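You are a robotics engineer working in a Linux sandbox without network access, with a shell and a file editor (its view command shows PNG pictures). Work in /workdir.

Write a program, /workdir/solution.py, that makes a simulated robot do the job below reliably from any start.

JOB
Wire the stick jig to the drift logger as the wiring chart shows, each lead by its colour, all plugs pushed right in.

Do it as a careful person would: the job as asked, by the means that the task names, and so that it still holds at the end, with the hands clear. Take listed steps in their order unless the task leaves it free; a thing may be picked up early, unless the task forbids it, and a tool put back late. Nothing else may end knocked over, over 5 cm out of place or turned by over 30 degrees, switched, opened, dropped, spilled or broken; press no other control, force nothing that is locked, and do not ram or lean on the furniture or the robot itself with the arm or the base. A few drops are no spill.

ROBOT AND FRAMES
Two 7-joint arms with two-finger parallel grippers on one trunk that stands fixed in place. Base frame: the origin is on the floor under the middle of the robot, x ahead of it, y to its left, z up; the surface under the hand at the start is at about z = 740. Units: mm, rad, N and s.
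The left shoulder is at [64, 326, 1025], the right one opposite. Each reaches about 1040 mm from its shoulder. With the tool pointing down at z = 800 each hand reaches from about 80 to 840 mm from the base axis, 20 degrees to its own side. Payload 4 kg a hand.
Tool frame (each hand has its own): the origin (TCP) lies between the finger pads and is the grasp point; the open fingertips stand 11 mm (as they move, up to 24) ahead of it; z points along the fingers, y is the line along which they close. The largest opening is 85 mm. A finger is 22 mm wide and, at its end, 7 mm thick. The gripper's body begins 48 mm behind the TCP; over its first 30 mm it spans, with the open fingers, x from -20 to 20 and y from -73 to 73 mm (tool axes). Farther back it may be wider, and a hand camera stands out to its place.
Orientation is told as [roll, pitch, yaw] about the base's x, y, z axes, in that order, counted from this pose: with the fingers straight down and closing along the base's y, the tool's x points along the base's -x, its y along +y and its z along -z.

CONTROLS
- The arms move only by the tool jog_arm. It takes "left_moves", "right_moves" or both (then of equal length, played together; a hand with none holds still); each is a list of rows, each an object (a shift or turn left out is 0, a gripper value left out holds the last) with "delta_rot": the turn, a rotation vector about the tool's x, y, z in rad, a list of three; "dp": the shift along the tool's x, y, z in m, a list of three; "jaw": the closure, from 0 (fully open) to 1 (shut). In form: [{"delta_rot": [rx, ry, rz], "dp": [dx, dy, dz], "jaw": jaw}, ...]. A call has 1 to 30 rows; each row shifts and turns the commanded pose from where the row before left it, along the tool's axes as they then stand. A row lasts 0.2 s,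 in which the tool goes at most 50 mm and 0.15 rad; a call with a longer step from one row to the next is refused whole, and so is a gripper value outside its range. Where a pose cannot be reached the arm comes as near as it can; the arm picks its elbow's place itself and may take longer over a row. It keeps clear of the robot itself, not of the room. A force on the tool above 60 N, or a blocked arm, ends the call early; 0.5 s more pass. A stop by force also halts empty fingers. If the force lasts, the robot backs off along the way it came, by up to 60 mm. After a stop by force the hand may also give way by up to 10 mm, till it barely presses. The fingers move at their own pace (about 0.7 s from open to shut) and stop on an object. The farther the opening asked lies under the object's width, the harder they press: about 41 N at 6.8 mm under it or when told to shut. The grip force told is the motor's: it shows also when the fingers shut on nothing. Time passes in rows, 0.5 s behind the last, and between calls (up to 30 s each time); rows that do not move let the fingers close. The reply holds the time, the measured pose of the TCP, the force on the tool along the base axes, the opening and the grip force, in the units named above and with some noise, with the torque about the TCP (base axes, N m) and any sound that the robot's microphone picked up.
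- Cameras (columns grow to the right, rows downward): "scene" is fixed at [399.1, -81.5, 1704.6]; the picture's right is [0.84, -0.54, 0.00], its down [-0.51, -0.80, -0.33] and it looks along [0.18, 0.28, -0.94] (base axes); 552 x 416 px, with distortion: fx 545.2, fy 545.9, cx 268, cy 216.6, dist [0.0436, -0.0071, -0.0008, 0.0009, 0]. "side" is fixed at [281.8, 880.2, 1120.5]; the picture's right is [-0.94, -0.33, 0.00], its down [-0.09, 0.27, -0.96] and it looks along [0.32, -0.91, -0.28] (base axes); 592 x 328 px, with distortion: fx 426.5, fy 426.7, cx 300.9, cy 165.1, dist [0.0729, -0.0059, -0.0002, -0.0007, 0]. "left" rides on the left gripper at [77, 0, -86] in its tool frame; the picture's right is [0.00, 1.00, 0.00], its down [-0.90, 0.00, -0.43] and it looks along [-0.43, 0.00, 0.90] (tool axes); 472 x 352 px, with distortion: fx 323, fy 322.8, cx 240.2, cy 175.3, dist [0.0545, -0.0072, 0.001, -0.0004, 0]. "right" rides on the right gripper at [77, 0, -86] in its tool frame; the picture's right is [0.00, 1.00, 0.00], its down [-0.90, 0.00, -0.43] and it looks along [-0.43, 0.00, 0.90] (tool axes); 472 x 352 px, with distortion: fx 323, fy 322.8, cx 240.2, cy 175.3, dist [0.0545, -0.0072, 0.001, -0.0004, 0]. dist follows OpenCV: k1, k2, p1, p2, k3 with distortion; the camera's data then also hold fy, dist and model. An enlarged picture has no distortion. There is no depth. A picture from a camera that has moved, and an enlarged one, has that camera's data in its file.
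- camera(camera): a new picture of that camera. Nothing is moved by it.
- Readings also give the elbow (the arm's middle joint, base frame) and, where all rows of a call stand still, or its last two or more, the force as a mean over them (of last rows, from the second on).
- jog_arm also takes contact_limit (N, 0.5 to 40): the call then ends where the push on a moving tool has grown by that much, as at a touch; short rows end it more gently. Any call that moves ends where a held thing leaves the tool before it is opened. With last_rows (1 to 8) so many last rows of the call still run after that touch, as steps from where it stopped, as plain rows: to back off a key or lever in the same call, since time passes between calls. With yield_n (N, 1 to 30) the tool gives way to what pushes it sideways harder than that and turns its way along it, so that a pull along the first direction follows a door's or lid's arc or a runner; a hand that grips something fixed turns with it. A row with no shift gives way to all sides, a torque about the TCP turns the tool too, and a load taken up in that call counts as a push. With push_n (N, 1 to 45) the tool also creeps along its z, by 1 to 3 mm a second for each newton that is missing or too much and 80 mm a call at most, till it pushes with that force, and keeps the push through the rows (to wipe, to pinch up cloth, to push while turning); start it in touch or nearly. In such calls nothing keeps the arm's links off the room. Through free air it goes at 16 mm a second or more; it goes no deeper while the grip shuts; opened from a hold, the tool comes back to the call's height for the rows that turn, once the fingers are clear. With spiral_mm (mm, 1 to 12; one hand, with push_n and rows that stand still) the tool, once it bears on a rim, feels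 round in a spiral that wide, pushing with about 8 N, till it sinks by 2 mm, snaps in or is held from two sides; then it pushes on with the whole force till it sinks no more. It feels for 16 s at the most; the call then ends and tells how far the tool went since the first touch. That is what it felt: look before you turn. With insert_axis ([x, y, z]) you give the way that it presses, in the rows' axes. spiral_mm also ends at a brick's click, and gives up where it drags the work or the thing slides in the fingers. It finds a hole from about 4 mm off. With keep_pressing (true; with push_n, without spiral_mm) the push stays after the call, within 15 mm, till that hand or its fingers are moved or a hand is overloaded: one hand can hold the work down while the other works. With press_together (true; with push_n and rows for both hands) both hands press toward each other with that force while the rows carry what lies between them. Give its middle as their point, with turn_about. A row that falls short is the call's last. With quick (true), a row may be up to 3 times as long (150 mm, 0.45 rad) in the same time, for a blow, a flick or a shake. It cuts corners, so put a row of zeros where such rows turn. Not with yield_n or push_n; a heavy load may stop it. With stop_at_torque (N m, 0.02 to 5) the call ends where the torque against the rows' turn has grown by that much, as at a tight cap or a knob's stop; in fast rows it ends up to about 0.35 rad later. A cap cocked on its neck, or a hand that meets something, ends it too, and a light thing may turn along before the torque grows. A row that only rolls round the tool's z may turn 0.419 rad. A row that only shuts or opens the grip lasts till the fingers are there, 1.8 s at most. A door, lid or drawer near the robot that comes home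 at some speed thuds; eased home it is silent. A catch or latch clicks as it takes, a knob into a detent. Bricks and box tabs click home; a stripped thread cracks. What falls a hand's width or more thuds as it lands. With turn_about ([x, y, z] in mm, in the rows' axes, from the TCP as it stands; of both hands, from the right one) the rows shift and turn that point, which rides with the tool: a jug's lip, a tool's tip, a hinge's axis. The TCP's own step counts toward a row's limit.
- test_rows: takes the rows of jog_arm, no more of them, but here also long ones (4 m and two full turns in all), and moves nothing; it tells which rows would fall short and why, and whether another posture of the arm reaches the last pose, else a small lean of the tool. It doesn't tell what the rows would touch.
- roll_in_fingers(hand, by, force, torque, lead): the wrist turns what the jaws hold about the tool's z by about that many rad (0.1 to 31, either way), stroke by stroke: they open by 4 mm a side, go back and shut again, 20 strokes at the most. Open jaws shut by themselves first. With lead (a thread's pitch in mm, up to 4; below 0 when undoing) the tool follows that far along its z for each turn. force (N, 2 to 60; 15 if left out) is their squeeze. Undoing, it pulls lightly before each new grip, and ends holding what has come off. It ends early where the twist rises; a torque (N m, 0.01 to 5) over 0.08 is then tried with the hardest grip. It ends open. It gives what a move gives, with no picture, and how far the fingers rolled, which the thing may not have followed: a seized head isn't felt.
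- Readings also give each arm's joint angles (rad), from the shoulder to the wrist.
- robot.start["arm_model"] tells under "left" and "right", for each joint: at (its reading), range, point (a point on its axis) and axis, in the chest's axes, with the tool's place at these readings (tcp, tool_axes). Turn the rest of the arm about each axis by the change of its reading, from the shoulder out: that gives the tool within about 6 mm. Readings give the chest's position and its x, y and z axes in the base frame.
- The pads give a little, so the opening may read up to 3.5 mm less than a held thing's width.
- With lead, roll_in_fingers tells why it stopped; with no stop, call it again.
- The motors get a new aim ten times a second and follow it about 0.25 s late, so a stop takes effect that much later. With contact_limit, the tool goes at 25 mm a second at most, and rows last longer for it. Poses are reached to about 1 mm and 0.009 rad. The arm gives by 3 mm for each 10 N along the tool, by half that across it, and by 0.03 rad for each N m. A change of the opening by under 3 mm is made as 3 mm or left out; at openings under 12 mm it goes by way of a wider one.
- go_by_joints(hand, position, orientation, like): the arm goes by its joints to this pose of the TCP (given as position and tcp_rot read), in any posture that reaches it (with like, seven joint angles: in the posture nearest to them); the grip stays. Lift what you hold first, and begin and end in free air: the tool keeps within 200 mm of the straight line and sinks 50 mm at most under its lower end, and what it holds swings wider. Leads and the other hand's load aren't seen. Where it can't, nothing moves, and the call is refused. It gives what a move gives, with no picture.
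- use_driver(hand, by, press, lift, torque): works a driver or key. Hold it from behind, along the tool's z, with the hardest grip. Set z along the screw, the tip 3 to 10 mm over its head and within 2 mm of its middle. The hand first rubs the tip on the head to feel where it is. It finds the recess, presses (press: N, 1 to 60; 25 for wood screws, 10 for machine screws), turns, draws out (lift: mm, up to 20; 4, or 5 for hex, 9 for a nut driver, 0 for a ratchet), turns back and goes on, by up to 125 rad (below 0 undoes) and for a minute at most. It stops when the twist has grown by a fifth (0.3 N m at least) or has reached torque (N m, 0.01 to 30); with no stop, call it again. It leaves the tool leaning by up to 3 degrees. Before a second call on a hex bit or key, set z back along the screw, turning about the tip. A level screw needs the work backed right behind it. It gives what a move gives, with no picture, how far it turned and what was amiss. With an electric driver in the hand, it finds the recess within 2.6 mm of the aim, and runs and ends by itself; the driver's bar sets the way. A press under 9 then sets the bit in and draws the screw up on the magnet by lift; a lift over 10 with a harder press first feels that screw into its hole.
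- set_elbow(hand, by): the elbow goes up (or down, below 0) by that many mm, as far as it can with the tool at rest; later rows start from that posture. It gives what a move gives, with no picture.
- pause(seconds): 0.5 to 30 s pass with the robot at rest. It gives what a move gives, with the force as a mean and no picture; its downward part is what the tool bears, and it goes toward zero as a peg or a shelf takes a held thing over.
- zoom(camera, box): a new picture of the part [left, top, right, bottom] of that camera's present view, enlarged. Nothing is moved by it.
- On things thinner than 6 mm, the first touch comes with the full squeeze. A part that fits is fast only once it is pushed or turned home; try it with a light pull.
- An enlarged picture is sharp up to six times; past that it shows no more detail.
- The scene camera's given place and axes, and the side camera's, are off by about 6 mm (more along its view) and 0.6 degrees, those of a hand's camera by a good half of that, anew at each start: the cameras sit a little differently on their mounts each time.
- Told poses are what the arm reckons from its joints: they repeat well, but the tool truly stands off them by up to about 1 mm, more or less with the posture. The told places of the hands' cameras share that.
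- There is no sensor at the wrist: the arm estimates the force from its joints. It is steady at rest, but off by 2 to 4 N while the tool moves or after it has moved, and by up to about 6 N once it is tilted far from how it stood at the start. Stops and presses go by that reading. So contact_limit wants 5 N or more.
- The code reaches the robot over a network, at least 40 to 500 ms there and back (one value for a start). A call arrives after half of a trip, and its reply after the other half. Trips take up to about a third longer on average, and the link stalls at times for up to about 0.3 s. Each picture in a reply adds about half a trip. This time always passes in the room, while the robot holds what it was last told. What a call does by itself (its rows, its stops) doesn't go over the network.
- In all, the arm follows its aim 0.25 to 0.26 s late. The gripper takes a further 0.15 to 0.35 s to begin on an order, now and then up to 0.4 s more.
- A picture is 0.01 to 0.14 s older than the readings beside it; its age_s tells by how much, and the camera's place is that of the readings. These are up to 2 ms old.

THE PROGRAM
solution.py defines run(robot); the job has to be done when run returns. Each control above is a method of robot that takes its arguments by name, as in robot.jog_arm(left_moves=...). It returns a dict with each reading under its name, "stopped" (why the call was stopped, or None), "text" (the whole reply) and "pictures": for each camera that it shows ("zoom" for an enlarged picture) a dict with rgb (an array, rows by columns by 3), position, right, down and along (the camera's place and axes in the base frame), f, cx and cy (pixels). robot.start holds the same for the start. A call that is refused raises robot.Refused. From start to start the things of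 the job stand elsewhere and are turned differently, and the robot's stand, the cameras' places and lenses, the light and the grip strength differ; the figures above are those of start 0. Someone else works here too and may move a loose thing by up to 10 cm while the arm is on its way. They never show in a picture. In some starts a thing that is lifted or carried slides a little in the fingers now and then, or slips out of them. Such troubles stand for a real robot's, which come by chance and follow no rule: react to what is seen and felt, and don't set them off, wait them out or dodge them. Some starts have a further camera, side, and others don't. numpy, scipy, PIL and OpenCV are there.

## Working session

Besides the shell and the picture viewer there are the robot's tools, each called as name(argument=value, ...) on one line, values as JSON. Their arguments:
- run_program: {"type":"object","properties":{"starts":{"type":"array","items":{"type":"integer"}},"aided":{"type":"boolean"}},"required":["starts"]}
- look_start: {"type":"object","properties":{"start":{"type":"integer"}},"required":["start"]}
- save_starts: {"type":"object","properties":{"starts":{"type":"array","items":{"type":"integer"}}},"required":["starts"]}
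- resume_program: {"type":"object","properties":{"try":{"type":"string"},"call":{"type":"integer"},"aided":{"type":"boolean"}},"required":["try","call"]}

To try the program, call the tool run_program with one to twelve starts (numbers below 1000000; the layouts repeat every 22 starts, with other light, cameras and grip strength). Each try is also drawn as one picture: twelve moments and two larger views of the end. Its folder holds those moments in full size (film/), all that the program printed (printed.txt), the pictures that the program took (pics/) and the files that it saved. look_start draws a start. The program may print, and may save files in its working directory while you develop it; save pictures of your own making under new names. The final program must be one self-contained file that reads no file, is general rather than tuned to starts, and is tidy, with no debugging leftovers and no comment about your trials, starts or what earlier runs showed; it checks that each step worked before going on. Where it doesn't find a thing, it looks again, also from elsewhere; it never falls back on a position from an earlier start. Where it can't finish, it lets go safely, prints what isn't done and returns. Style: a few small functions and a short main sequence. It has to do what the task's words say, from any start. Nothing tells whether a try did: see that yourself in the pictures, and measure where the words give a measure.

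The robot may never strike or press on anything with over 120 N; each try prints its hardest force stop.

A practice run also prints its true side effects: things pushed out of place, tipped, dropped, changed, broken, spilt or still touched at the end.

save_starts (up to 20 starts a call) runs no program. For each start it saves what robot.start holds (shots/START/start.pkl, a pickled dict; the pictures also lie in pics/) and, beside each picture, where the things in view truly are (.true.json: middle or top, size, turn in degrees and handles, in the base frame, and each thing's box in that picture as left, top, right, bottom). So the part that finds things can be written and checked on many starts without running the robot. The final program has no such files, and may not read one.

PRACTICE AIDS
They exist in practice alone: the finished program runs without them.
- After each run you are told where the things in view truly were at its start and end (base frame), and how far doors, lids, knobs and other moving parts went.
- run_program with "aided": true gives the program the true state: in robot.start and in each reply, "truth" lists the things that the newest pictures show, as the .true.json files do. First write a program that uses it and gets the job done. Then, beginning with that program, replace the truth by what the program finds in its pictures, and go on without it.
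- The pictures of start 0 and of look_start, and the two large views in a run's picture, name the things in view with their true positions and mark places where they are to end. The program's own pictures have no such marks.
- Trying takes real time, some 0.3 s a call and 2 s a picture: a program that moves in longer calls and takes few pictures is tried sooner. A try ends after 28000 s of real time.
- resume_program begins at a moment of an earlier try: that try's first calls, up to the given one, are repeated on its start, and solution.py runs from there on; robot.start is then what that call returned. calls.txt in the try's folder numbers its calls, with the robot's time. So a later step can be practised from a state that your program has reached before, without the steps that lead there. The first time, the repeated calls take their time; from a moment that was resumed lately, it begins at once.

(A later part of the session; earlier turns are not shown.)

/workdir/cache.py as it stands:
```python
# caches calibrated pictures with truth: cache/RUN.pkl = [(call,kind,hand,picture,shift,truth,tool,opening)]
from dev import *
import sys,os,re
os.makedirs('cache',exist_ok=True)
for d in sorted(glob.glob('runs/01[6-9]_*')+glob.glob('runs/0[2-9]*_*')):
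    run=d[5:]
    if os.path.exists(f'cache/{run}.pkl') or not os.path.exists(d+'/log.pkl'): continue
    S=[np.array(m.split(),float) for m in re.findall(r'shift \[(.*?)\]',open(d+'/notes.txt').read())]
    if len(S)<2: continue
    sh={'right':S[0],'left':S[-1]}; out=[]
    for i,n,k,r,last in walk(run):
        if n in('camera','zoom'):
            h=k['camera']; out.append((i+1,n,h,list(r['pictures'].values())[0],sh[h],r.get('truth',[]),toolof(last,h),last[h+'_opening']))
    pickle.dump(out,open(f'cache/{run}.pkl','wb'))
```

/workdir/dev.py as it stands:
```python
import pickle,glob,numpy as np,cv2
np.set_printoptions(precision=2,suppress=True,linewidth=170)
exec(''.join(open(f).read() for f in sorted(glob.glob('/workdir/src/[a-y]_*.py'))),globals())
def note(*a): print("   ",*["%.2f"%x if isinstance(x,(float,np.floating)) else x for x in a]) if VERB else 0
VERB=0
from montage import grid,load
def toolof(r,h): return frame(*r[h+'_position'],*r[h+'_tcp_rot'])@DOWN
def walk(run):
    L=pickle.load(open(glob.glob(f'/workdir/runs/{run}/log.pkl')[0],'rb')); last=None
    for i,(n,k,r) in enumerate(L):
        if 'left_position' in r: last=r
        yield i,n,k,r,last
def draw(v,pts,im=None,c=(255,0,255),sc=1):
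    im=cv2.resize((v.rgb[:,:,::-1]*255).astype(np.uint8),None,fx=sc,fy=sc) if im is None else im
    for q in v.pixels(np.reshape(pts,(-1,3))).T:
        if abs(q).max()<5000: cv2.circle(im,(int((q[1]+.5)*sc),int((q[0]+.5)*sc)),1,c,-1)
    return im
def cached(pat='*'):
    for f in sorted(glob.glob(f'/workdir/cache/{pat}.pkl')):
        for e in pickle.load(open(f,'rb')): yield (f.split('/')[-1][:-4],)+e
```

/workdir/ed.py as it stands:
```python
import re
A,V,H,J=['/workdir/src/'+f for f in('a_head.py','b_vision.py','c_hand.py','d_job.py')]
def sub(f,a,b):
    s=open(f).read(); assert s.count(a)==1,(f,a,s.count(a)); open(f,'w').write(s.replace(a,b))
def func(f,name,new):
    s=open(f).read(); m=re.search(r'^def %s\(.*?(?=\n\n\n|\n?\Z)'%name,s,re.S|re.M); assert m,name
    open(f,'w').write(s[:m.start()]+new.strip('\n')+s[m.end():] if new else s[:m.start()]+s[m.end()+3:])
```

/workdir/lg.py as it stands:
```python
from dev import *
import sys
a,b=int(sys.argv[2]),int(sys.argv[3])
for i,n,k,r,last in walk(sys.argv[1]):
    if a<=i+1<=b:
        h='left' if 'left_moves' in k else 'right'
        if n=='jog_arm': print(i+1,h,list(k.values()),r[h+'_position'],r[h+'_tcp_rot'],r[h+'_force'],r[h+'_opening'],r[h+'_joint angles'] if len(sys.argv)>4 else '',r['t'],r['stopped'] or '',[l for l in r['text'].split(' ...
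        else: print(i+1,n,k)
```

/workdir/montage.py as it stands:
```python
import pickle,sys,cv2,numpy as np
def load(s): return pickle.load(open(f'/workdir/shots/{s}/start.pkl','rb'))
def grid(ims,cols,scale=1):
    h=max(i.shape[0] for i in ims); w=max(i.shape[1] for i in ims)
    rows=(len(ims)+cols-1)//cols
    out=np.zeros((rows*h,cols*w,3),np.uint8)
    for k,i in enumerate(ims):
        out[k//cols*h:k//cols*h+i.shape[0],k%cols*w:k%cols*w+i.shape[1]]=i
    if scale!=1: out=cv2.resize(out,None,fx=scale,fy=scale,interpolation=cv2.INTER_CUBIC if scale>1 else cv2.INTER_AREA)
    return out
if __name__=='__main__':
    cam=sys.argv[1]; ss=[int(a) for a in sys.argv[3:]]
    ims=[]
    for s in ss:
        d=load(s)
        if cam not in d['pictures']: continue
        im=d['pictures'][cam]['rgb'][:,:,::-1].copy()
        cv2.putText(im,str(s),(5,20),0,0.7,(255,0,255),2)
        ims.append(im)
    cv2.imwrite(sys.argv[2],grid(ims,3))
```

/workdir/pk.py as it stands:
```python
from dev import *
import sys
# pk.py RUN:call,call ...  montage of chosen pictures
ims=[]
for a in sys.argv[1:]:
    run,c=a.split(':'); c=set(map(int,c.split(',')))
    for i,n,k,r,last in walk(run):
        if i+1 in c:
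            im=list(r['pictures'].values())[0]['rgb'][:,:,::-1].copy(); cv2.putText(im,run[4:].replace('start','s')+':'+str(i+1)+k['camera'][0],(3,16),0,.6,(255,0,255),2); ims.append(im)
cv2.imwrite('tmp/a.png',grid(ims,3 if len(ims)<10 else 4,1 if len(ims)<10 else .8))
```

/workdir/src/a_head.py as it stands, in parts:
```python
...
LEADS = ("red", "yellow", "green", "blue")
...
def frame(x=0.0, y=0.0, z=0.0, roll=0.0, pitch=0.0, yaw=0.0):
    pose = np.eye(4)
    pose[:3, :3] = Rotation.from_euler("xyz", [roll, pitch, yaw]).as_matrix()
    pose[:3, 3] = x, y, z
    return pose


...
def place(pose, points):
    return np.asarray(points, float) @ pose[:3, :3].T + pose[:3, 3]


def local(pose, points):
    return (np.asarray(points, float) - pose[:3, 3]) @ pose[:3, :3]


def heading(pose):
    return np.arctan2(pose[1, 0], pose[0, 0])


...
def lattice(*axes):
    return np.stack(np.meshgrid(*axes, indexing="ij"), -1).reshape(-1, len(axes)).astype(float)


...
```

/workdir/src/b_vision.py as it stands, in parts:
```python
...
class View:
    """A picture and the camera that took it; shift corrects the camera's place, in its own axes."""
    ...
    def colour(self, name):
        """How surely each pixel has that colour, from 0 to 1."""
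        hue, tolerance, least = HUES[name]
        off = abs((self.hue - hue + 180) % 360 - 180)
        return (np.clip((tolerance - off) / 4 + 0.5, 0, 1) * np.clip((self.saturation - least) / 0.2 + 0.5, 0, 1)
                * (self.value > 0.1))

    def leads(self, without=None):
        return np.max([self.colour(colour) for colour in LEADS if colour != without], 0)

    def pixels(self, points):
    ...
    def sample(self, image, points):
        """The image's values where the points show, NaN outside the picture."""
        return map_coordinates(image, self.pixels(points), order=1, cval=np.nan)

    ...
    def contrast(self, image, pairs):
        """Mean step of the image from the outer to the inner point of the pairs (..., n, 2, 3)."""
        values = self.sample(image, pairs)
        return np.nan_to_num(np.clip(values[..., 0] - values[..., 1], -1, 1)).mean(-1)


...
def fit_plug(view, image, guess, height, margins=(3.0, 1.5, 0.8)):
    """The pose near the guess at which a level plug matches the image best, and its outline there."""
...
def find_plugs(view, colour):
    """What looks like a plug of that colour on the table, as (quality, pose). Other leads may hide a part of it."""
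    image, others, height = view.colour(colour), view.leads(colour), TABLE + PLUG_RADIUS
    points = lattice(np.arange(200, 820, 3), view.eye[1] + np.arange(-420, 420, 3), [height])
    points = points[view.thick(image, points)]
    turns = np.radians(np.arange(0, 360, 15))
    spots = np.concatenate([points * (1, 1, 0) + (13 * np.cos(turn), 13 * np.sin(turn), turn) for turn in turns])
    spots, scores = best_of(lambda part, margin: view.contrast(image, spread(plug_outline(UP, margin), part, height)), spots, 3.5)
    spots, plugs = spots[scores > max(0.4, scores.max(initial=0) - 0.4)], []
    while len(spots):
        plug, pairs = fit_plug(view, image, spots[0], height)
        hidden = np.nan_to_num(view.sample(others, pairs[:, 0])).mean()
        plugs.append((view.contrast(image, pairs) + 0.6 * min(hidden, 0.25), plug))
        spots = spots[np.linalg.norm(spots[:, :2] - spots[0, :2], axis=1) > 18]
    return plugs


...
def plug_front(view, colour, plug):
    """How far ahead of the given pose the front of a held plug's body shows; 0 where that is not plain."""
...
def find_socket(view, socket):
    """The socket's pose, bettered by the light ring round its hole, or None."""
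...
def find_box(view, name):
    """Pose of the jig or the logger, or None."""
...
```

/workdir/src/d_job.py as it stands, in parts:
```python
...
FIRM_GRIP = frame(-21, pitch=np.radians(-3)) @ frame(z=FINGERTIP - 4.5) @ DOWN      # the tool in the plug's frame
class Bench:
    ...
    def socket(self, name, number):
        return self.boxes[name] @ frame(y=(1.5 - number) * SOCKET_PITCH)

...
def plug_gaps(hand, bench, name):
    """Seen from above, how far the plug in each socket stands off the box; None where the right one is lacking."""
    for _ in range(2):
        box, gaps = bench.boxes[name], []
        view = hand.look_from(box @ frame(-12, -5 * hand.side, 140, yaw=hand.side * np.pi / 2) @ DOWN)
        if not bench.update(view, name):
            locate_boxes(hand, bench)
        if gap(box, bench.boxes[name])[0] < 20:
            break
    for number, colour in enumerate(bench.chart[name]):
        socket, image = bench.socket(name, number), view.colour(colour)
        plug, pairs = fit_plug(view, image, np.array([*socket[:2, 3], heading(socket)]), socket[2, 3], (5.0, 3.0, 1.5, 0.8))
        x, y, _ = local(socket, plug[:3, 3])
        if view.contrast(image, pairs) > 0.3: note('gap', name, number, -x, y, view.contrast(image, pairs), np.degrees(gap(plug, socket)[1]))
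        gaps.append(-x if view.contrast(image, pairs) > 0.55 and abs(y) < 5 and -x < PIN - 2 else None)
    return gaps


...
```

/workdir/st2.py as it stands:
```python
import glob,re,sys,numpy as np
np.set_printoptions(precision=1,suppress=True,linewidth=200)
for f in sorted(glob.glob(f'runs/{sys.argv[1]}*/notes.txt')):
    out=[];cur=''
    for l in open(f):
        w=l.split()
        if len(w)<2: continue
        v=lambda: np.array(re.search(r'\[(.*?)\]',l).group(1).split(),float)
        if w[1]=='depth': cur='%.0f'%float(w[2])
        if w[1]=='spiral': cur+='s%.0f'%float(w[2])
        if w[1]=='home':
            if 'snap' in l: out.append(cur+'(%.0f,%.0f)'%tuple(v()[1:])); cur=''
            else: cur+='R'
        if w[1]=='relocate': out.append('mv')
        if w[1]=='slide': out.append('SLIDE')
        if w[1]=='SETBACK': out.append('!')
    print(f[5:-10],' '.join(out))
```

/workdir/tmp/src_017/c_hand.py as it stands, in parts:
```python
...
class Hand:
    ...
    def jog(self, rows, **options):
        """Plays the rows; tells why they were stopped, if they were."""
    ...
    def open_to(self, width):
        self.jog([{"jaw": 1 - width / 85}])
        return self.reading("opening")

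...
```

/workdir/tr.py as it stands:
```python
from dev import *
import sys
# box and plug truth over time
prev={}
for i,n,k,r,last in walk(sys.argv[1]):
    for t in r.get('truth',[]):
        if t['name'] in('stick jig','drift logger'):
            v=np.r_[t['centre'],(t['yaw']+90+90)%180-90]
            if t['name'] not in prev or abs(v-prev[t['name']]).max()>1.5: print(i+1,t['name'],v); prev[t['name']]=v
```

```bash
cd /workdir && python3 cache.py; python3 st2.py 023; for s in 83 86 66 103 104 92; do echo s$s; python3 tr.py 023_start$s; done; awk '$1>=325' runs/023_start103/notes.txt | grep -v "park\|bear\|short\| jig 0\| jig 1" | head -40 | cut -c1-120
```

```text
023_start103 -3s5(1,1) 5(0,0) 5(-0,-1) -4s4R(3,1) mv 5(-0,-0) -1s6(-0,0) 6(-0,0) 6(-0,0) ! ! mv ! ! !
023_start104 4(-1,-0) 5(-1,0) SLIDE mv 6(-1,-1) 6(-1,-0) -3s6(0,-1) 3s8(-1,-1) -1s8(0,-1) 4(-1,-0)
023_start66 4(-0,-0) 5(-0,-0) 6(-0,-0) 5(0,-0) mv -1s6(-0,-0) 5(0,-0) 5(0,-0) 5(-0,-0)
023_start69 5(-0,-0) 5(-0,-1) 5(-0,-0) 6(-0,-0) -5s4(-2,0) -4s4(-1,-0) -2s6(-1,0) -4s5R(-4,2)
023_start71 mv 5(0,0) 5(0,0) -2s6(-0,0) 6(0,0) 5(1,0) 6(1,0) 5(2,-0) 5(1,1)
023_start83 mv 3s7(-0,-0) 5(0,0) 5(0,0) 1s9(0,-1) 5R(-0,2) 3s8(1,-0) mv 5(0,0) -3s5RRR(0,0)
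023_start85 -2s6(0,0) 6(-1,-0) mv 6(-1,-0) 3s8(-0,0) mv -3s6(-1,-0) -4s5(-2,0) -3s5R(-4,3) -2s6(-1,-0)
023_start86 -5s4(2,1) 4(1,-1) mv -3s4(1,0) -4s4R(1,0) 5(-0,1) 6(0,-0) 5(1,1) 5(-0,0)
023_start87 5(-0,0) 5(-1,-0) mv 5(-0,0) 6(-1,-0) mv 4(0,-1) 5(-1,0) 6(0,-1) 5(-1,0)
023_start92 5(1,1) 6(-1,-1) SLIDE mv 5(1,0) 6(-0,0) mv 7R(1,0) -0s7(0,1) 3s9(2,-0) 1s8(3,-2)
s83
15 drift logger [738.   2. 773.   0.]
21 stick jig [738. 168. 785.   0.]
36 drift logger [724.  11. 773. -15.]
55 drift logger [721.  14. 773. -18.]
56 drift logger [720.  15. 773. -20.]
s86
15 stick jig [710. 123. 785.  16.]
21 drift logger [738. -48. 773.   0.]
s66
15 drift logger [738.  52. 773.   0.]
21 stick jig [719. 222. 785.  11.]
s103
15 drift logger [738.  52. 773.   0.]
21 stick jig [711. 226. 785.   6.]
s104
15 stick jig [713. 130. 785.   9.]
21 drift logger [738. -48. 773.   0.]
102 stick jig [722. 131. 785.   8.]
s92
15 stick jig [738. 118. 785.   0.]
21 drift logger [738. -48. 773.   0.]
103 stick jig [750. 116. 785.  -2.]
the left tool went since the first touch: [8.4, 2.3, 1.3]
chest position: [-0.7, -0.3, 1024.8]
chest axes: [[1.0, 0.0, 0.0008], [0.0, 1.0, 0.0001], [-0.0008, -0.0001, 1.0]]
the left tool went since the first touch: [8.6, 3.4, 1.5]
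chest position: [-0.7, -0.3, 1024.8]
chest axes: [[1.0, 0.0, 0.0008], [0.0, 1.0, 0.0002], [-0.0008, -0.0002, 1.0]]
chest position: [-0.5, -0.2, 1024.9]
chest axes: [[1.0, 0.0, 0.0008], [0.0, 1.0, 0.0001], [-0.0008, -0.0001, 1.0]]
327 down [-0.4  0.7  0.4]
333 logger 0.73 [700.1  51.5   0.2]
336 hold [ 2.7 -1.2 27.6] [-2.8  1.6 -2.6]
339 ring 0.54 [1.  1.3 0. ]
339 slid -0.10 11.5
340 before [-16.1   0.1   0.4]
341 depth 5.76 [-5.7 -1.8  3.3]
348 home snap [ 0.1 -0.3  0.2]
355 logger 0.69 [700.3  52.    0.3]
355 gap logger 0 0.59 0.12 0.92 1.13
355 gap logger 1 0.02 -1.07 0.93 2.55
355 gap logger 2 -1.13 -1.43 0.59 1.93
355 gap logger 3 -0.27 -0.56 0.98 2.37
361 gap jig 2 1.00 1.28 0.99 2.57
361 gap jig 3 0.26 1.14 0.99 1.68
365 logger 0.71 [700.2  52.4   0.3]
365 gap logger 0 0.26 0.28 0.92 1.21
365 gap logger 1 0.01 -0.68 0.96 2.29
365 gap logger 2 -0.95 -1.41 0.50 1.75
365 gap logger 3 -0.29 -0.01 0.98 1.63
367 logger 0.35 [700.6  53.1   0.4]
371 logger 0.76 [701.7  52.5   0.3]
379 logger 0.27 [702.2  50.8   3.7]
381 seen []
383 seen []
385 seen []
387 seen []
387 SETBACK the yellow plug is no longer where it was seen
391 logger 0.75 [700.8  52.4   0.2]
391 gap logger 0 -0.04 0.11 0.97 0.93
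391 gap logger 1 -0.54 -0.99 0.92 2.34
391 gap logger 2 -1.36 -2.17 0.49 2.54
```

```bash
cd /workdir && python3 pk.py 023_start103:365,371 023_start83:25,27,36,55; python3 lg.py 023_start83 27 36 | cut -c1-125; grep -B3 -A3 "relocate" runs/023_start83/notes.txt | cut -c1-100 | head -24
```

```text
27 left [7] [582.0, 106.2, 979.0] [-0.002, 0.096, 1.576] [-1.2, -1.2, 0.5] 85.1  40.1  ["left joints allow a turn about the t
28 camera {'camera': 'left'}
29 left [4] [656.7, 125.7, 870.0] [0.002, -0.007, 1.817] [1.2, -2.1, -0.3] 40.3  41.8  ["left joints allow a turn about the t
30 camera {'camera': 'left'}
31 left [2] [640.8, 133.1, 840.9] [-0.142, 0.004, 1.827] [-2.1, -1.5, 1.2] 21.1  44.5  ["left joints allow a turn about the t
32 left [4] [647.0, 136.5, 795.2] [-0.14, 0.002, 1.829] [-0.8, -0.1, 0.4] 21.1  45.9  ["left joints allow a turn about the to
33 left [8, 8] [651.6, 137.3, 766.7] [-0.14, 0.002, 1.827] [-1.2, 0.3, 2.4] 21.1  48.0  ["left joints allow a turn about the 
34 left [1] [651.5, 136.8, 766.2] [-0.14, 0.004, 1.829] [-0.9, -1.9, 0.8] 11.9  49.2  ["left joints allow a turn about the to
35 left [2] [649.5, 136.0, 782.2] [-0.14, 0.004, 1.827] [-0.8, -1.5, 1.3] 11.9  50.2  ["left joints allow a turn about the to
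36 left [7] [569.2, 136.1, 782.2] [-0.142, 0.002, 1.827] [3.8, -2.8, 1.2] 11.9  52.1  ["left joints allow a turn about the to
 28 jig 0.72 [702.1 170.1   0.1]
 30 seen [np.float32(1.0)]
 30 plug red [652.3 143.8 746. ] 104.76
 30 relocate red [-82.   0.] [-6.  3. 20.]
 33 down [ 0.1 -0.5 -0.7]
 41 jig 1.00 [701.6 169.9   0.3]
 43 jig 0.29 [698.3 174.8  -6.2]
--
290 logger 0.46 [685.6  28.6 -20.6]
292 seen [np.float32(1.0)]
292 plug yellow [520.2 -70.  746. ] -88.34
292 relocate yellow [14.  0.] [-13.   0.  22.]
295 down [-0.1  0.2  0.4]
303 logger 0.66 [684.7  28.4 -20.7]
303 gap logger 0 0.71 0.00 1.00 1.22Traceback (most recent call last):
  File "/workdir/pk.py", line 9, in <module>
    im=list(r['pictures'].values())[0]['rgb'][:,:,::-1].copy(); cv2.putText(im,run[4:].replace('start','s')+':'+str(i+1)+k['camera'][0],(3,16),0,.6,(255,0,255),2); ims.append(im)
       ~~~~~~~~~~~~~~~~~~~~~~~~~~~~^^^
IndexError: list index out of range
```

View /workdir/tmp/a.png

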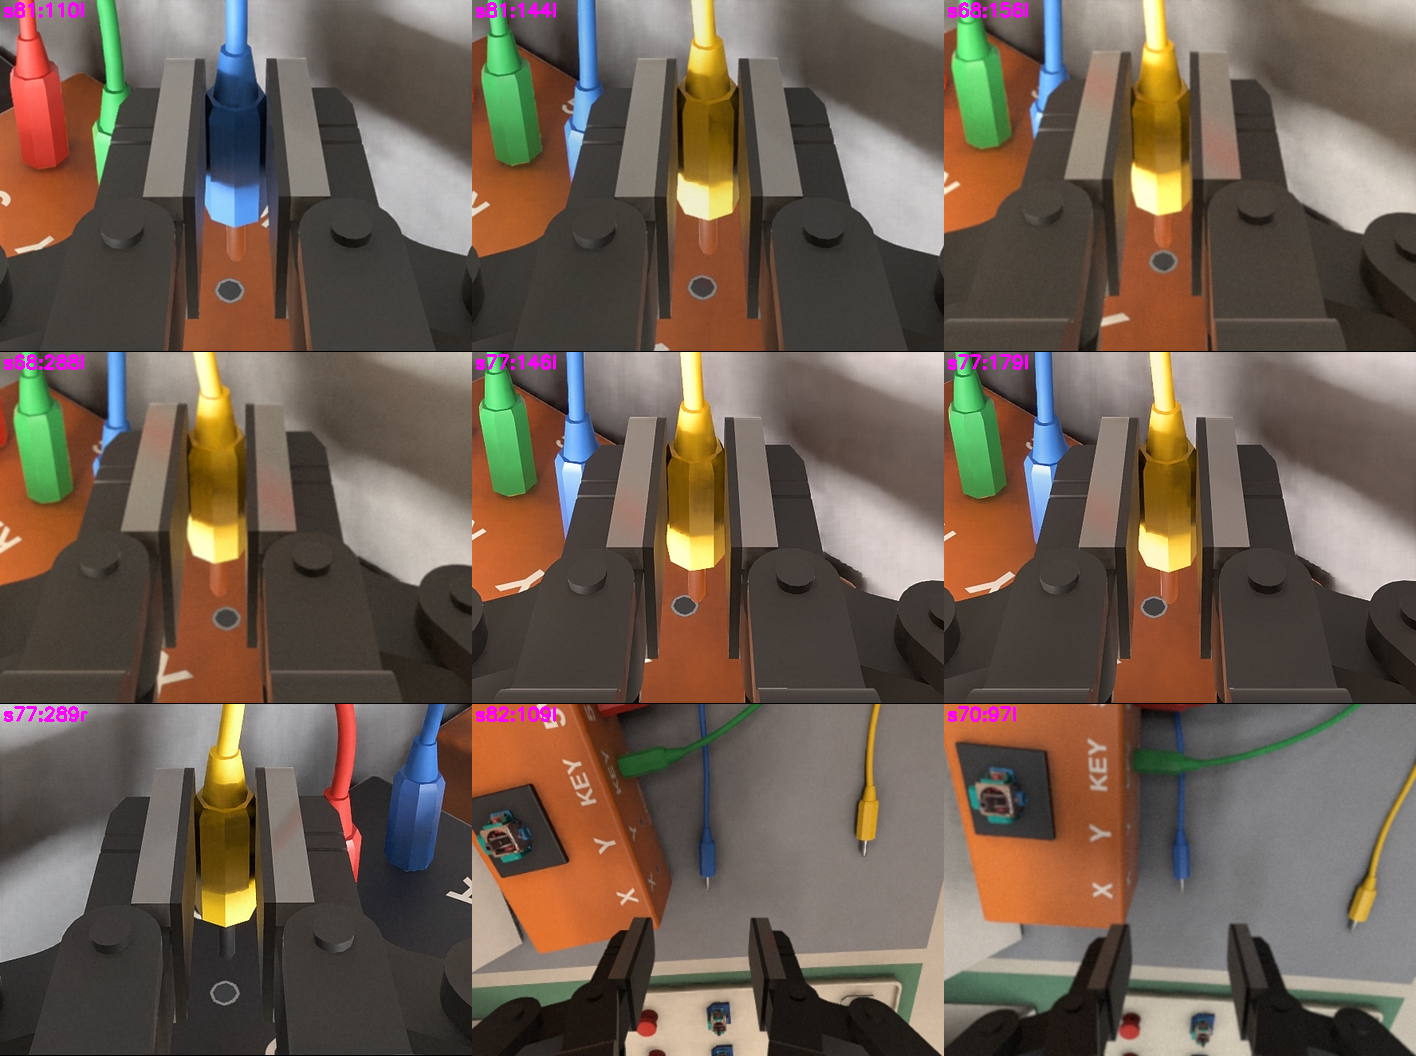

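```bash
cd /workdir && python3 - <<'E'
from dev import *
E={(e[0],e[1]):e for e in cached('023_start[18][03]*')}
a=E['023_start103',365][4]['rgb'][:,:,::-1]; print([k[1] for k in E if k[0]=='023_start83'][:8])
import pickle
s=pickle.load(open('shots/17/start.pkl','rb'))['pictures']
b=E['023_start83',21][4]['rgb'][:,:,::-1] if ('023_start83',21) in E else a
cv2.imwrite('tmp/a.png',np.hstack([a,b]))
E
```

```text
[4, 11, 16, 18, 22, 24, 26, 28]
```

View /workdir/tmp/a.png

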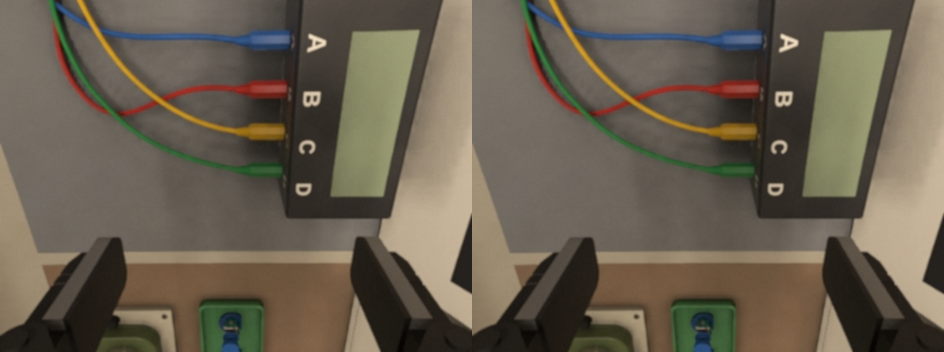

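```bash
cd /workdir && cat > t23.py <<'E'
from dev import *
import collections
D=collections.defaultdict(list)
for run,i,n,h,p,sh,T,tool,op in cached():
    if n!='camera' or not T or tool[2,2]>-.98 or tool[2,3]<860 or tool[2,3]>920: continue
    v=View(p,sh); hue=(v.hue+60)%360-60
    for t in T:
        if t['name'].endswith('plug') or t['name']=='stick jig':
            c=t['name'].split()[0]
            if c=='stick': pts=place(frame(*t['centre'][:2],806,yaw=np.radians(t['yaw']+90)),lattice(np.arange(-5,30,5),[-60,-50,-40,40,50,60],[0]))
            else: pts=np.array(t['centre'])+lattice(np.arange(-3.5,4),np.arange(-3.5,4),[0])
            H,S,Vv=[v.sample(a,pts) for a in(hue,v.saturation,v.value)]
            ok=S>.3
            if ok.mean()>.8: D[c,run,h].append([*np.percentile(H[ok],[15,50,85]),np.median(S),np.median(Vv)])
for c in('stick','yellow','red','green','blue'):
    A=np.array([np.median(D[k],0) for k in D if k[0]==c]); K=[k for k in D if k[0]==c]
    print(c,len(A),'min',A.min(0),'max',A.max(0),K[A[:,0].argmin()],K[A[:,2].argmax()])
print(np.array(D['yellow','023_start103','right'])[-3:])
print(np.sort([np.median(D[k],0)[0] for k in D if k[0]=='yellow'])[:10]); print(np.sort([np.median(D[k],0)[2] for k in D if k[0]=='stick'])[-10:])
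E
python3 t23.py
```

```text
stick 35 min [19.48 19.97 20.38  0.68  0.6 ] max [23.13 24.11 24.69  0.76  0.86] ('stick', '016_start0', 'left') ('stick', '017_start59', 'left')
yellow 65 min [37.44 37.85 38.48   nan   nan] max [46.82 47.06 47.37   nan   nan] ('yellow', '023_start66', 'right') ('yellow', '017_start54', 'right')
red 65 min [-0.51  0.45  2.51   nan   nan] max [5.52 5.91 6.61  nan  nan] ('red', '017_start54', 'right') ('red', '023_start103', 'right')
green 65 min [116.24 118.56 120.32    nan    nan] max [137.7  138.05 138.52    nan    nan] ('green', '022_start68', 'left') ('green', '017_start54', 'right')
blue 65 min [213.31 214.18 214.87    nan    nan] max [219.28 221.47 223.91    nan    nan] ('blue', '017_start59', 'left') ('blue', '023_start66', 'right')
[[38.55 38.99 39.9   0.73  0.65]
 [39.18 39.99 40.55  0.76  0.64]
 [38.23 38.68 39.64  0.71  0.62]]
[37.44 38.6  38.66 38.72 39.2  39.83 39.88 39.9  39.97 40.17]
[22.3  22.38 22.61 22.68 22.99 23.09 23.11 23.12 23.49 24.69]
```

```bash
cd /workdir && cat > t24.py <<'E'
from dev import *
E={(e[0],e[1]):e for e in cached('023_start103')}
e=E['023_start103',365]; v=View(e[4],e[5]); box=find_box(v,'logger'); s=box@frame(y=-15.5)
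plug,pairs=fit_plug(v,v.colour('yellow'),np.array([*s[:2,3],heading(s)]),s[2,3],(5.,3.,1.5,.8))
for a in(v.hue,v.saturation,v.value,v.colour('yellow')): print(v.sample(a,pairs).T[:,:13])
print(np.median(v.saturation),np.median(v.rgb.reshape(-1,3),0))
for r in('023_start66','023_start69','023_start83','022_start81','022_start68','017_start54','017_start63'):
    for h in('left','right'):
        e=[e for e in cached(r) if e[3]==h and abs(e[7][2,3]-914)<60 and e[2]=='camera' and e[7][2,2]<-.98][2]; v=View(e[4],e[5]); m=v.rgb[(v.saturation<.35)&(v.value>.2)]; g=np.median(m,0)
        print(r,h,g/g[1],end=' ')
    print()
E
python3 t24.py
```

```text
[[39.06 39.01 38.62 38.79 39.32 39.09 38.53 38.58 38.24 40.88 40.99 39.44 38.6 ]
 [38.11 38.09 38.08 38.07 37.81 37.99 34.69 34.76 34.56 37.07 37.32 38.62 39.68]]
[[0.73 0.75 0.75 0.77 0.79 0.8  0.71 0.7  0.69 0.88 0.87 0.74 0.6 ]
 [0.65 0.67 0.65 0.66 0.66 0.59 0.42 0.43 0.44 0.56 0.53 0.61 0.71]]
[[0.48 0.53 0.54 0.56 0.57 0.56 0.34 0.35 0.35 0.61 0.62 0.58 0.48]
 [0.26 0.31 0.3  0.32 0.33 0.33 0.21 0.2  0.2  0.34 0.37 0.47 0.57]]
[[1.   1.   1.   1.   1.   1.   1.   1.   1.   1.   1.   1.   1.  ]
 [1.   1.   1.   1.   1.   1.   0.53 0.63 0.62 0.91 0.84 1.   1.  ]]
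0.22770198 [0.43 0.37 0.33]
023_start66 left [1.06 1.   0.99] 023_start66 right [1.13 1.   0.92] 
023_start69 left [1.04 1.   0.92] 023_start69 right [1.02 1.   0.92] 
023_start83 left [0.97 1.   0.99] 023_start83 right [1.02 1.   0.96] 
022_start81 left [1.01 1.   0.99] Traceback (most recent call last):
  File "/workdir/t24.py", line 9, in <module>
    e=[e for e in cached(r) if e[3]==h and abs(e[7][2,3]-914)<60 and e[2]=='camera' and e[7][2,2]<-.98][2]; v=View(e[4],e[5]); m=v.rgb[(v.saturation<.35)&(v.value>.2)]; g=np.median(m,0)
      ~~~~~~~~~~~~~~~~~~~~~~~~~~~~~~~~~~~~~~~~~~~~~~~~~~~~~~~~~~~~~~~~~~~~~~~~~~~~~~~~~~~~~~~~~~~~~~~~~^^^
IndexError: list index out of range
```

```bash
cd /workdir && cat > t25.py <<'E'
from dev import *
import multiprocessing as mp
def body(v,c,lo,w):
    g=v.colour(c)
    if lo is None: return g
    ch=g*v.saturation*v.value
    return g*np.clip((ch/(cv2.dilate(ch,np.ones((9,9)))+1e-3)-lo)/w,0,1)
VAR=[(None,0),(.15,.3),(.2,.4),(.2,.6),(.3,.4)]
def job(e):
    run,i,n,h,p,sh,T,tool,op=e; v=View(p,sh); R=[]
    kind='search' if tool[2,3]>960 else 'gap' if op>80 else 'near'
    for t in T:
        if not t['name'].endswith('plug'): continue
        c=t['name'].split()[0]; z=t['centre'][2]
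        if abs(z-(774 if kind=='gap' else 746))>1: continue
        px=v.pixels(np.array(t['centre'],float))
        if not(45<px[0]<215 and 45<px[1]<425): continue
        row=[]
        for lo,w in VAR:
            im=body(v,c,lo,w)
            if lo is None:
                best=None
                for a in(np.radians(t['yaw']+90),np.radians(t['yaw']-90)) if kind!='gap' else (0.,):
                    pl,pr=fit_plug(v,im,np.array([t['centre'][0]+10*np.cos(a),t['centre'][1]+10*np.sin(a),a]),z,(5.,3.,1.5,.8)); q=v.contrast(im,pr)
                    if best is None or q>best[0]: best=q,pl
                g=np.array([*best[1][:2,3],heading(best[1])])
            pl,pr=fit_plug(v,im,g,z); d=local(pl,t['centre'])
            row.append([v.contrast(im,pr),d[0],d[1],(np.degrees(heading(pl))-t['yaw'])%180-90])
        R.append((run,i,kind,c,np.array(row)))
    return R
E=[e for e in cached('0[12][37]*') if e[2]=='camera' and e[6] and e[7][2,3]>860 and e[7][2,2]<-.98 and e[8]>30][::2]
with mp.Pool() as p: R=sum(p.map(job,E),[])
pickle.dump(R,open('tmp/t25.pkl','wb'))
for kind in('search','near','gap'):
    A=np.array([r[4] for r in R if r[2]==kind and r[4][:,0].max()>.6]); print(kind,len(A))
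    for j,var in enumerate(VAR):
        B=A[:,j]; print('  ',var,'q',np.percentile(B[:,0],[1,5,50]),'x',np.percentile(B[:,1],[5,50,95]),'y',np.percentile(B[:,2],[5,50,95]),'a',np.percentile(B[:,3],[10,50,90]))
print([r[4][:,0] for r in R if r[0]=='023_start103' and r[2]=='gap' and r[3]=='yellow'][-3:])
E
time python3 t25.py
```

```text
search 280
   (None, 0) q [0.67 0.74 0.97] x [-12.84 -11.08  -9.18] y [-1.36  0.42  1.92] a [-2.28 -0.74  1.38]
   (0.15, 0.3) q [0.65 0.93 0.99] x [-12.43 -10.83  -8.97] y [-1.28  0.45  1.99] a [-1.84 -0.7   1.2 ]
   (0.2, 0.4) q [0.63 0.94 0.99] x [-12.22 -10.7   -8.69] y [-1.26  0.44  2.07] a [-2.   -0.8   1.21]
   (0.2, 0.6) q [0.57 0.81 0.9 ] x [-12.07 -10.49  -8.44] y [-1.36  0.41  2.04] a [-2.2  -0.97  1.45]
   (0.3, 0.4) q [0.59 0.84 0.95] x [-12.02 -10.46  -8.42] y [-1.3   0.43  2.09] a [-2.29 -1.    1.43]
near 148
   (None, 0) q [0.85 0.92 1.  ] x [-12.55 -11.    -9.82] y [-0.81  0.3   1.75] a [-1.82 -0.34  1.38]
   (0.15, 0.3) q [0.81 0.92 1.  ] x [-12.42 -10.82  -9.69] y [-0.82  0.31  1.73] a [-1.75 -0.3   1.2 ]
   (0.2, 0.4) q [0.8  0.92 1.  ] x [-12.35 -10.7   -9.59] y [-0.83  0.31  1.74] a [-1.72 -0.35  1.21]
   (0.2, 0.6) q [0.74 0.9  0.97] x [-12.1  -10.49  -9.36] y [-0.84  0.31  1.78] a [-1.91 -0.45  1.18]
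   (0.3, 0.4) q [0.76 0.92 1.  ] x [-12.17 -10.53  -9.37] y [-0.83  0.29  1.72] a [-1.77 -0.44  1.19]
gap 228
   (None, 0) q [0.65 0.83 0.98] x [-12.1  -10.46  -9.18] y [-1.36 -0.26  0.99] a [-8.07  1.86  3.89]
   (0.15, 0.3) q [0.75 0.82 0.99] x [-11.92 -10.37  -9.06] y [-1.31 -0.21  1.01] a [-7.94  1.72  3.95]
   (0.2, 0.4) q [0.69 0.75 0.98] x [-11.77 -10.31  -8.87] y [-1.33 -0.19  1.17] a [-7.87  1.66  4.19]
   (0.2, 0.6) q [0.66 0.69 0.93] x [-11.57 -10.19  -8.73] y [-1.35 -0.06  1.32] a [-8.38  1.8   4.02]
   (0.3, 0.4) q [0.66 0.7  0.97] x [-11.54 -10.19  -8.72] y [-1.39 -0.11  1.35] a [-8.1   1.76  4.02]
[array([0.93, 0.96, 0.9 , 0.8 , 0.81]), array([0.6 , 0.84, 0.87, 0.85, 0.9 ]), array([0.47, 0.86, 0.91, 0.88, 0.9 ])]
real	0m18.716s
user	0m33.822s
sys	0m0.982s
```

```bash
cd /workdir && python3 - <<'E'
from ed import *
sub(V,'''    def leads(self, without=None):
        return np.max([self.colour(colour) for colour in LEADS if colour != without], 0)
''','''    def lead(self, name):
        """The same for a lead, without the fringe that blur gives it on a dull ground."""
        chroma = self.colour(name) * self.saturation * self.value
        return self.colour(name) * np.clip(chroma / (0.3 * cv2.dilate(chroma, np.ones((9, 9))) + 1e-4) - 0.5, 0, 1)

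    def leads(self, without=None):
        return np.max([self.lead(colour) for colour in LEADS if colour != without], 0)
''')
sub(V,'image, others, height = view.colour(colour),','image, others, height = view.lead(colour),')
sub(J,'bench.socket(name, number), view.colour(colour)','bench.socket(name, number), view.lead(colour)')
sub(J,'view.contrast(image, pairs) > 0.55','view.contrast(image, pairs) > 0.42')
sub(H,'''self.jog([{"jaw": 1 - width / 85}])''','''self.jog([{"jaw": max(0.0, 1 - width / 85)}])''')
E
cat > t26.py <<'E'
from dev import *
import collections
D=collections.defaultdict(list)
for f in sorted(glob.glob('cache/02[23]*.pkl')):
  B={}
  for i,n,h,p,sh,T,tool,op in pickle.load(open(f,'rb')):
    if n=='camera' and op>80 and abs(tool[2,3]-914)<4:
        b=find_box(View(p,sh),'jig' if h=='left' else 'logger')
        if b is not None: B[h]=b
    if n!='zoom' or h not in B: continue
    held=tool@np.linalg.inv(FIRM_GRIP); v=View(p,sh)
    P=min([t for t in T if t['name'].endswith('plug')],key=lambda t:np.linalg.norm(t['centre']-place(held,(-10,0,0))))
    t=[t for t in T if t['name']==('stick jig' if h=='left' else 'drift logger')]
    if not t: continue
    t=t[0]; box=frame(*t['centre'][:2],773.8,yaw=np.radians((t['yaw']+180)%180-90))@frame(-38)
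    k=min(range(4),key=lambda k:abs(local(box,held[:3,3])[1]-(1.5-k)*31)); S=box@frame(y=(1.5-k)*31); own=B[h]@frame(y=(1.5-k)*31)
    ring=find_socket(v,own)
    if ring is None: continue
    ep=(np.array(P['centre'])-place(held,(-12,0,0)))@S[:3,:3]; s=1 if h=='left' else -1
    D[f[6:-4],h].append(np.r_[ep*(1,s,1),local(S,ring[:3,3])[:2]*(1,s),local(S,own[:3,3])[:2]*(1,s),plug_front(v,P['name'].split()[0],held),sh])
print('plug true-told | ring-true | topview-true | front | shift')
A=np.array([np.mean(D[k],0) for k in D]); np.set_printoptions(precision=1)
for k,a in zip(D,A):
    if abs(a[4]-a[1])>1.3: print(k[0][4:],k[1][0],a[:3],a[3:5],a[5:7],a[7].round(1),a[8:])
print(A.mean(0),A.std(0),np.mean([np.std(D[k],0) for k in D],0))
pickle.dump(dict(D),open('tmp/t26.pkl','wb'))
E
python3 t26.py
```

```text
plug true-told | ring-true | topview-true | front | shift
start68 r [ 1.8 -0.9  1.6] [-4.3  1.7] [ 1.9 -0.2] -1.2 [0.8 0.1 4.6]
start70 r [ 1.   0.1 -0.3] [ 0.7 -1.9] [ 1.1 -0.2] -1.3 [ 1.2 -2.1 -6.4]
start73 r [1.6 0.2 0.9] [-1.4 -1.3] [0.4 0.6] -1.5 [ 0.7  0.4 -0.9]
start77 r [ 0.1 -0.  -0. ] [0.  1.5] [-0.4  0.6] -0.9 [1.1 0.7 0.9]
start79 r [ 1.4  0.8 -0.2] [-1.1 -2.2] [-0.4 -1.1] -2.2 [ 2.  -2.3 -2.6]
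start80 l [ 0.8 -0.7  0.1] [0.5 2.1] [0.8 1.3] 0.2 [-0.1 -0.9  9.1]
start82 l [ 2.2  0.5 -0.4] [-1.2 -1.1] [-1.4 -0.5] -2.0 [ 4.5 -0.6 -3.7]
start84 r [ 1.9  0.  -1.3] [-0.1 -2.3] [-1.9 -1.7] -1.8 [3.8 2.9 0.6]
start103 l [ 1.2  0.2 -0.1] [ 0.4 -1.1] [ 0.2 -0.9] -1.2 [ 1.   0.1 -2.2]
start104 r [ 0.9  0.1 -0.1] [ 0.6 -1.5] [1.  0.2] -1.3 [4.3 3.1 8.4]
start85 l [ 0.1  1.  -0.4] [-0.  -0.5] [-1.2 -0.3] -2.1 [-5.6  1.2 -3.2]
start85 r [ 0.9 -0.   0. ] [ 0.5 -2. ] [-0.4 -0.7] -1.9 [-0.5  0.5  2.3]
start87 r [1.6 0.6 0.9] [-0.1 -1.1] [ 0.  -0.5] -0.2 [-1.2 -1.8  1.1]
start92 r [-0.1 -0.4  0.5] [-0.5  1.9] [1.6 1.1] -0.8 [1.4 3.9 2.3]
[ 0.8  0.  -0.1 -0.3 -0.2  0.1  0.1 -1.4  0.6 -0.2 -0.4] [0.8 0.4 0.5 1.1 1.1 0.9 0.9 0.6 2.7 2.1 4.1] [0.6 0.4 0.4 0.3 0.2 0.3 0.2 0.8 0.  0.  0. ]
```

```bash
cd /workdir && python3 - <<'E'
from dev import *
D=pickle.load(open('tmp/t26.pkl','rb')); A=np.concatenate([np.array(v) for v in D.values()]); print(len(A))
for w in(0,.3,.5,.7,1):
    est=w*A[:,5:7]+(1-w)*A[:,3:5]; e=A[:,:2]+est
    print(w,'y std %.2f max %.1f'%(e[:,1].std(),abs(e[:,1]).max()),'>1.5: %d'%(np.hypot(e[:,1],A[:,2])>1.5).sum(),' x (no front) mean %.1f std %.2f range %.1f %.1f'%(e[:,0].mean(),e[:,0].std(),e[:,0].min(),e[:,0].max()),' with front mean %.1f std %.2f'%((e[:,0]-A[:,7]).mean(),(e[:,0]-A[:,7]).std()))
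E
```

```text
171
0 y std 1.12 max 3.4 >1.5: 42  x (no front) mean 0.6 std 1.17 range -3.9 3.1  with front mean 2.0 std 1.15
0.3 y std 0.95 max 2.8 >1.5: 32  x (no front) mean 0.7 std 1.02 range -1.8 3.2  with front mean 2.1 std 0.96
0.5 y std 0.90 max 2.5 >1.5: 30  x (no front) mean 0.8 std 0.99 range -1.5 3.3  with front mean 2.2 std 0.90
0.7 y std 0.88 max 2.5 >1.5: 29  x (no front) mean 0.9 std 1.02 range -1.6 3.4  with front mean 2.3 std 0.92
1 y std 0.96 max 3.2 >1.5: 37  x (no front) mean 1.0 std 1.18 range -1.9 4.4  with front mean 2.4 std 1.05
```

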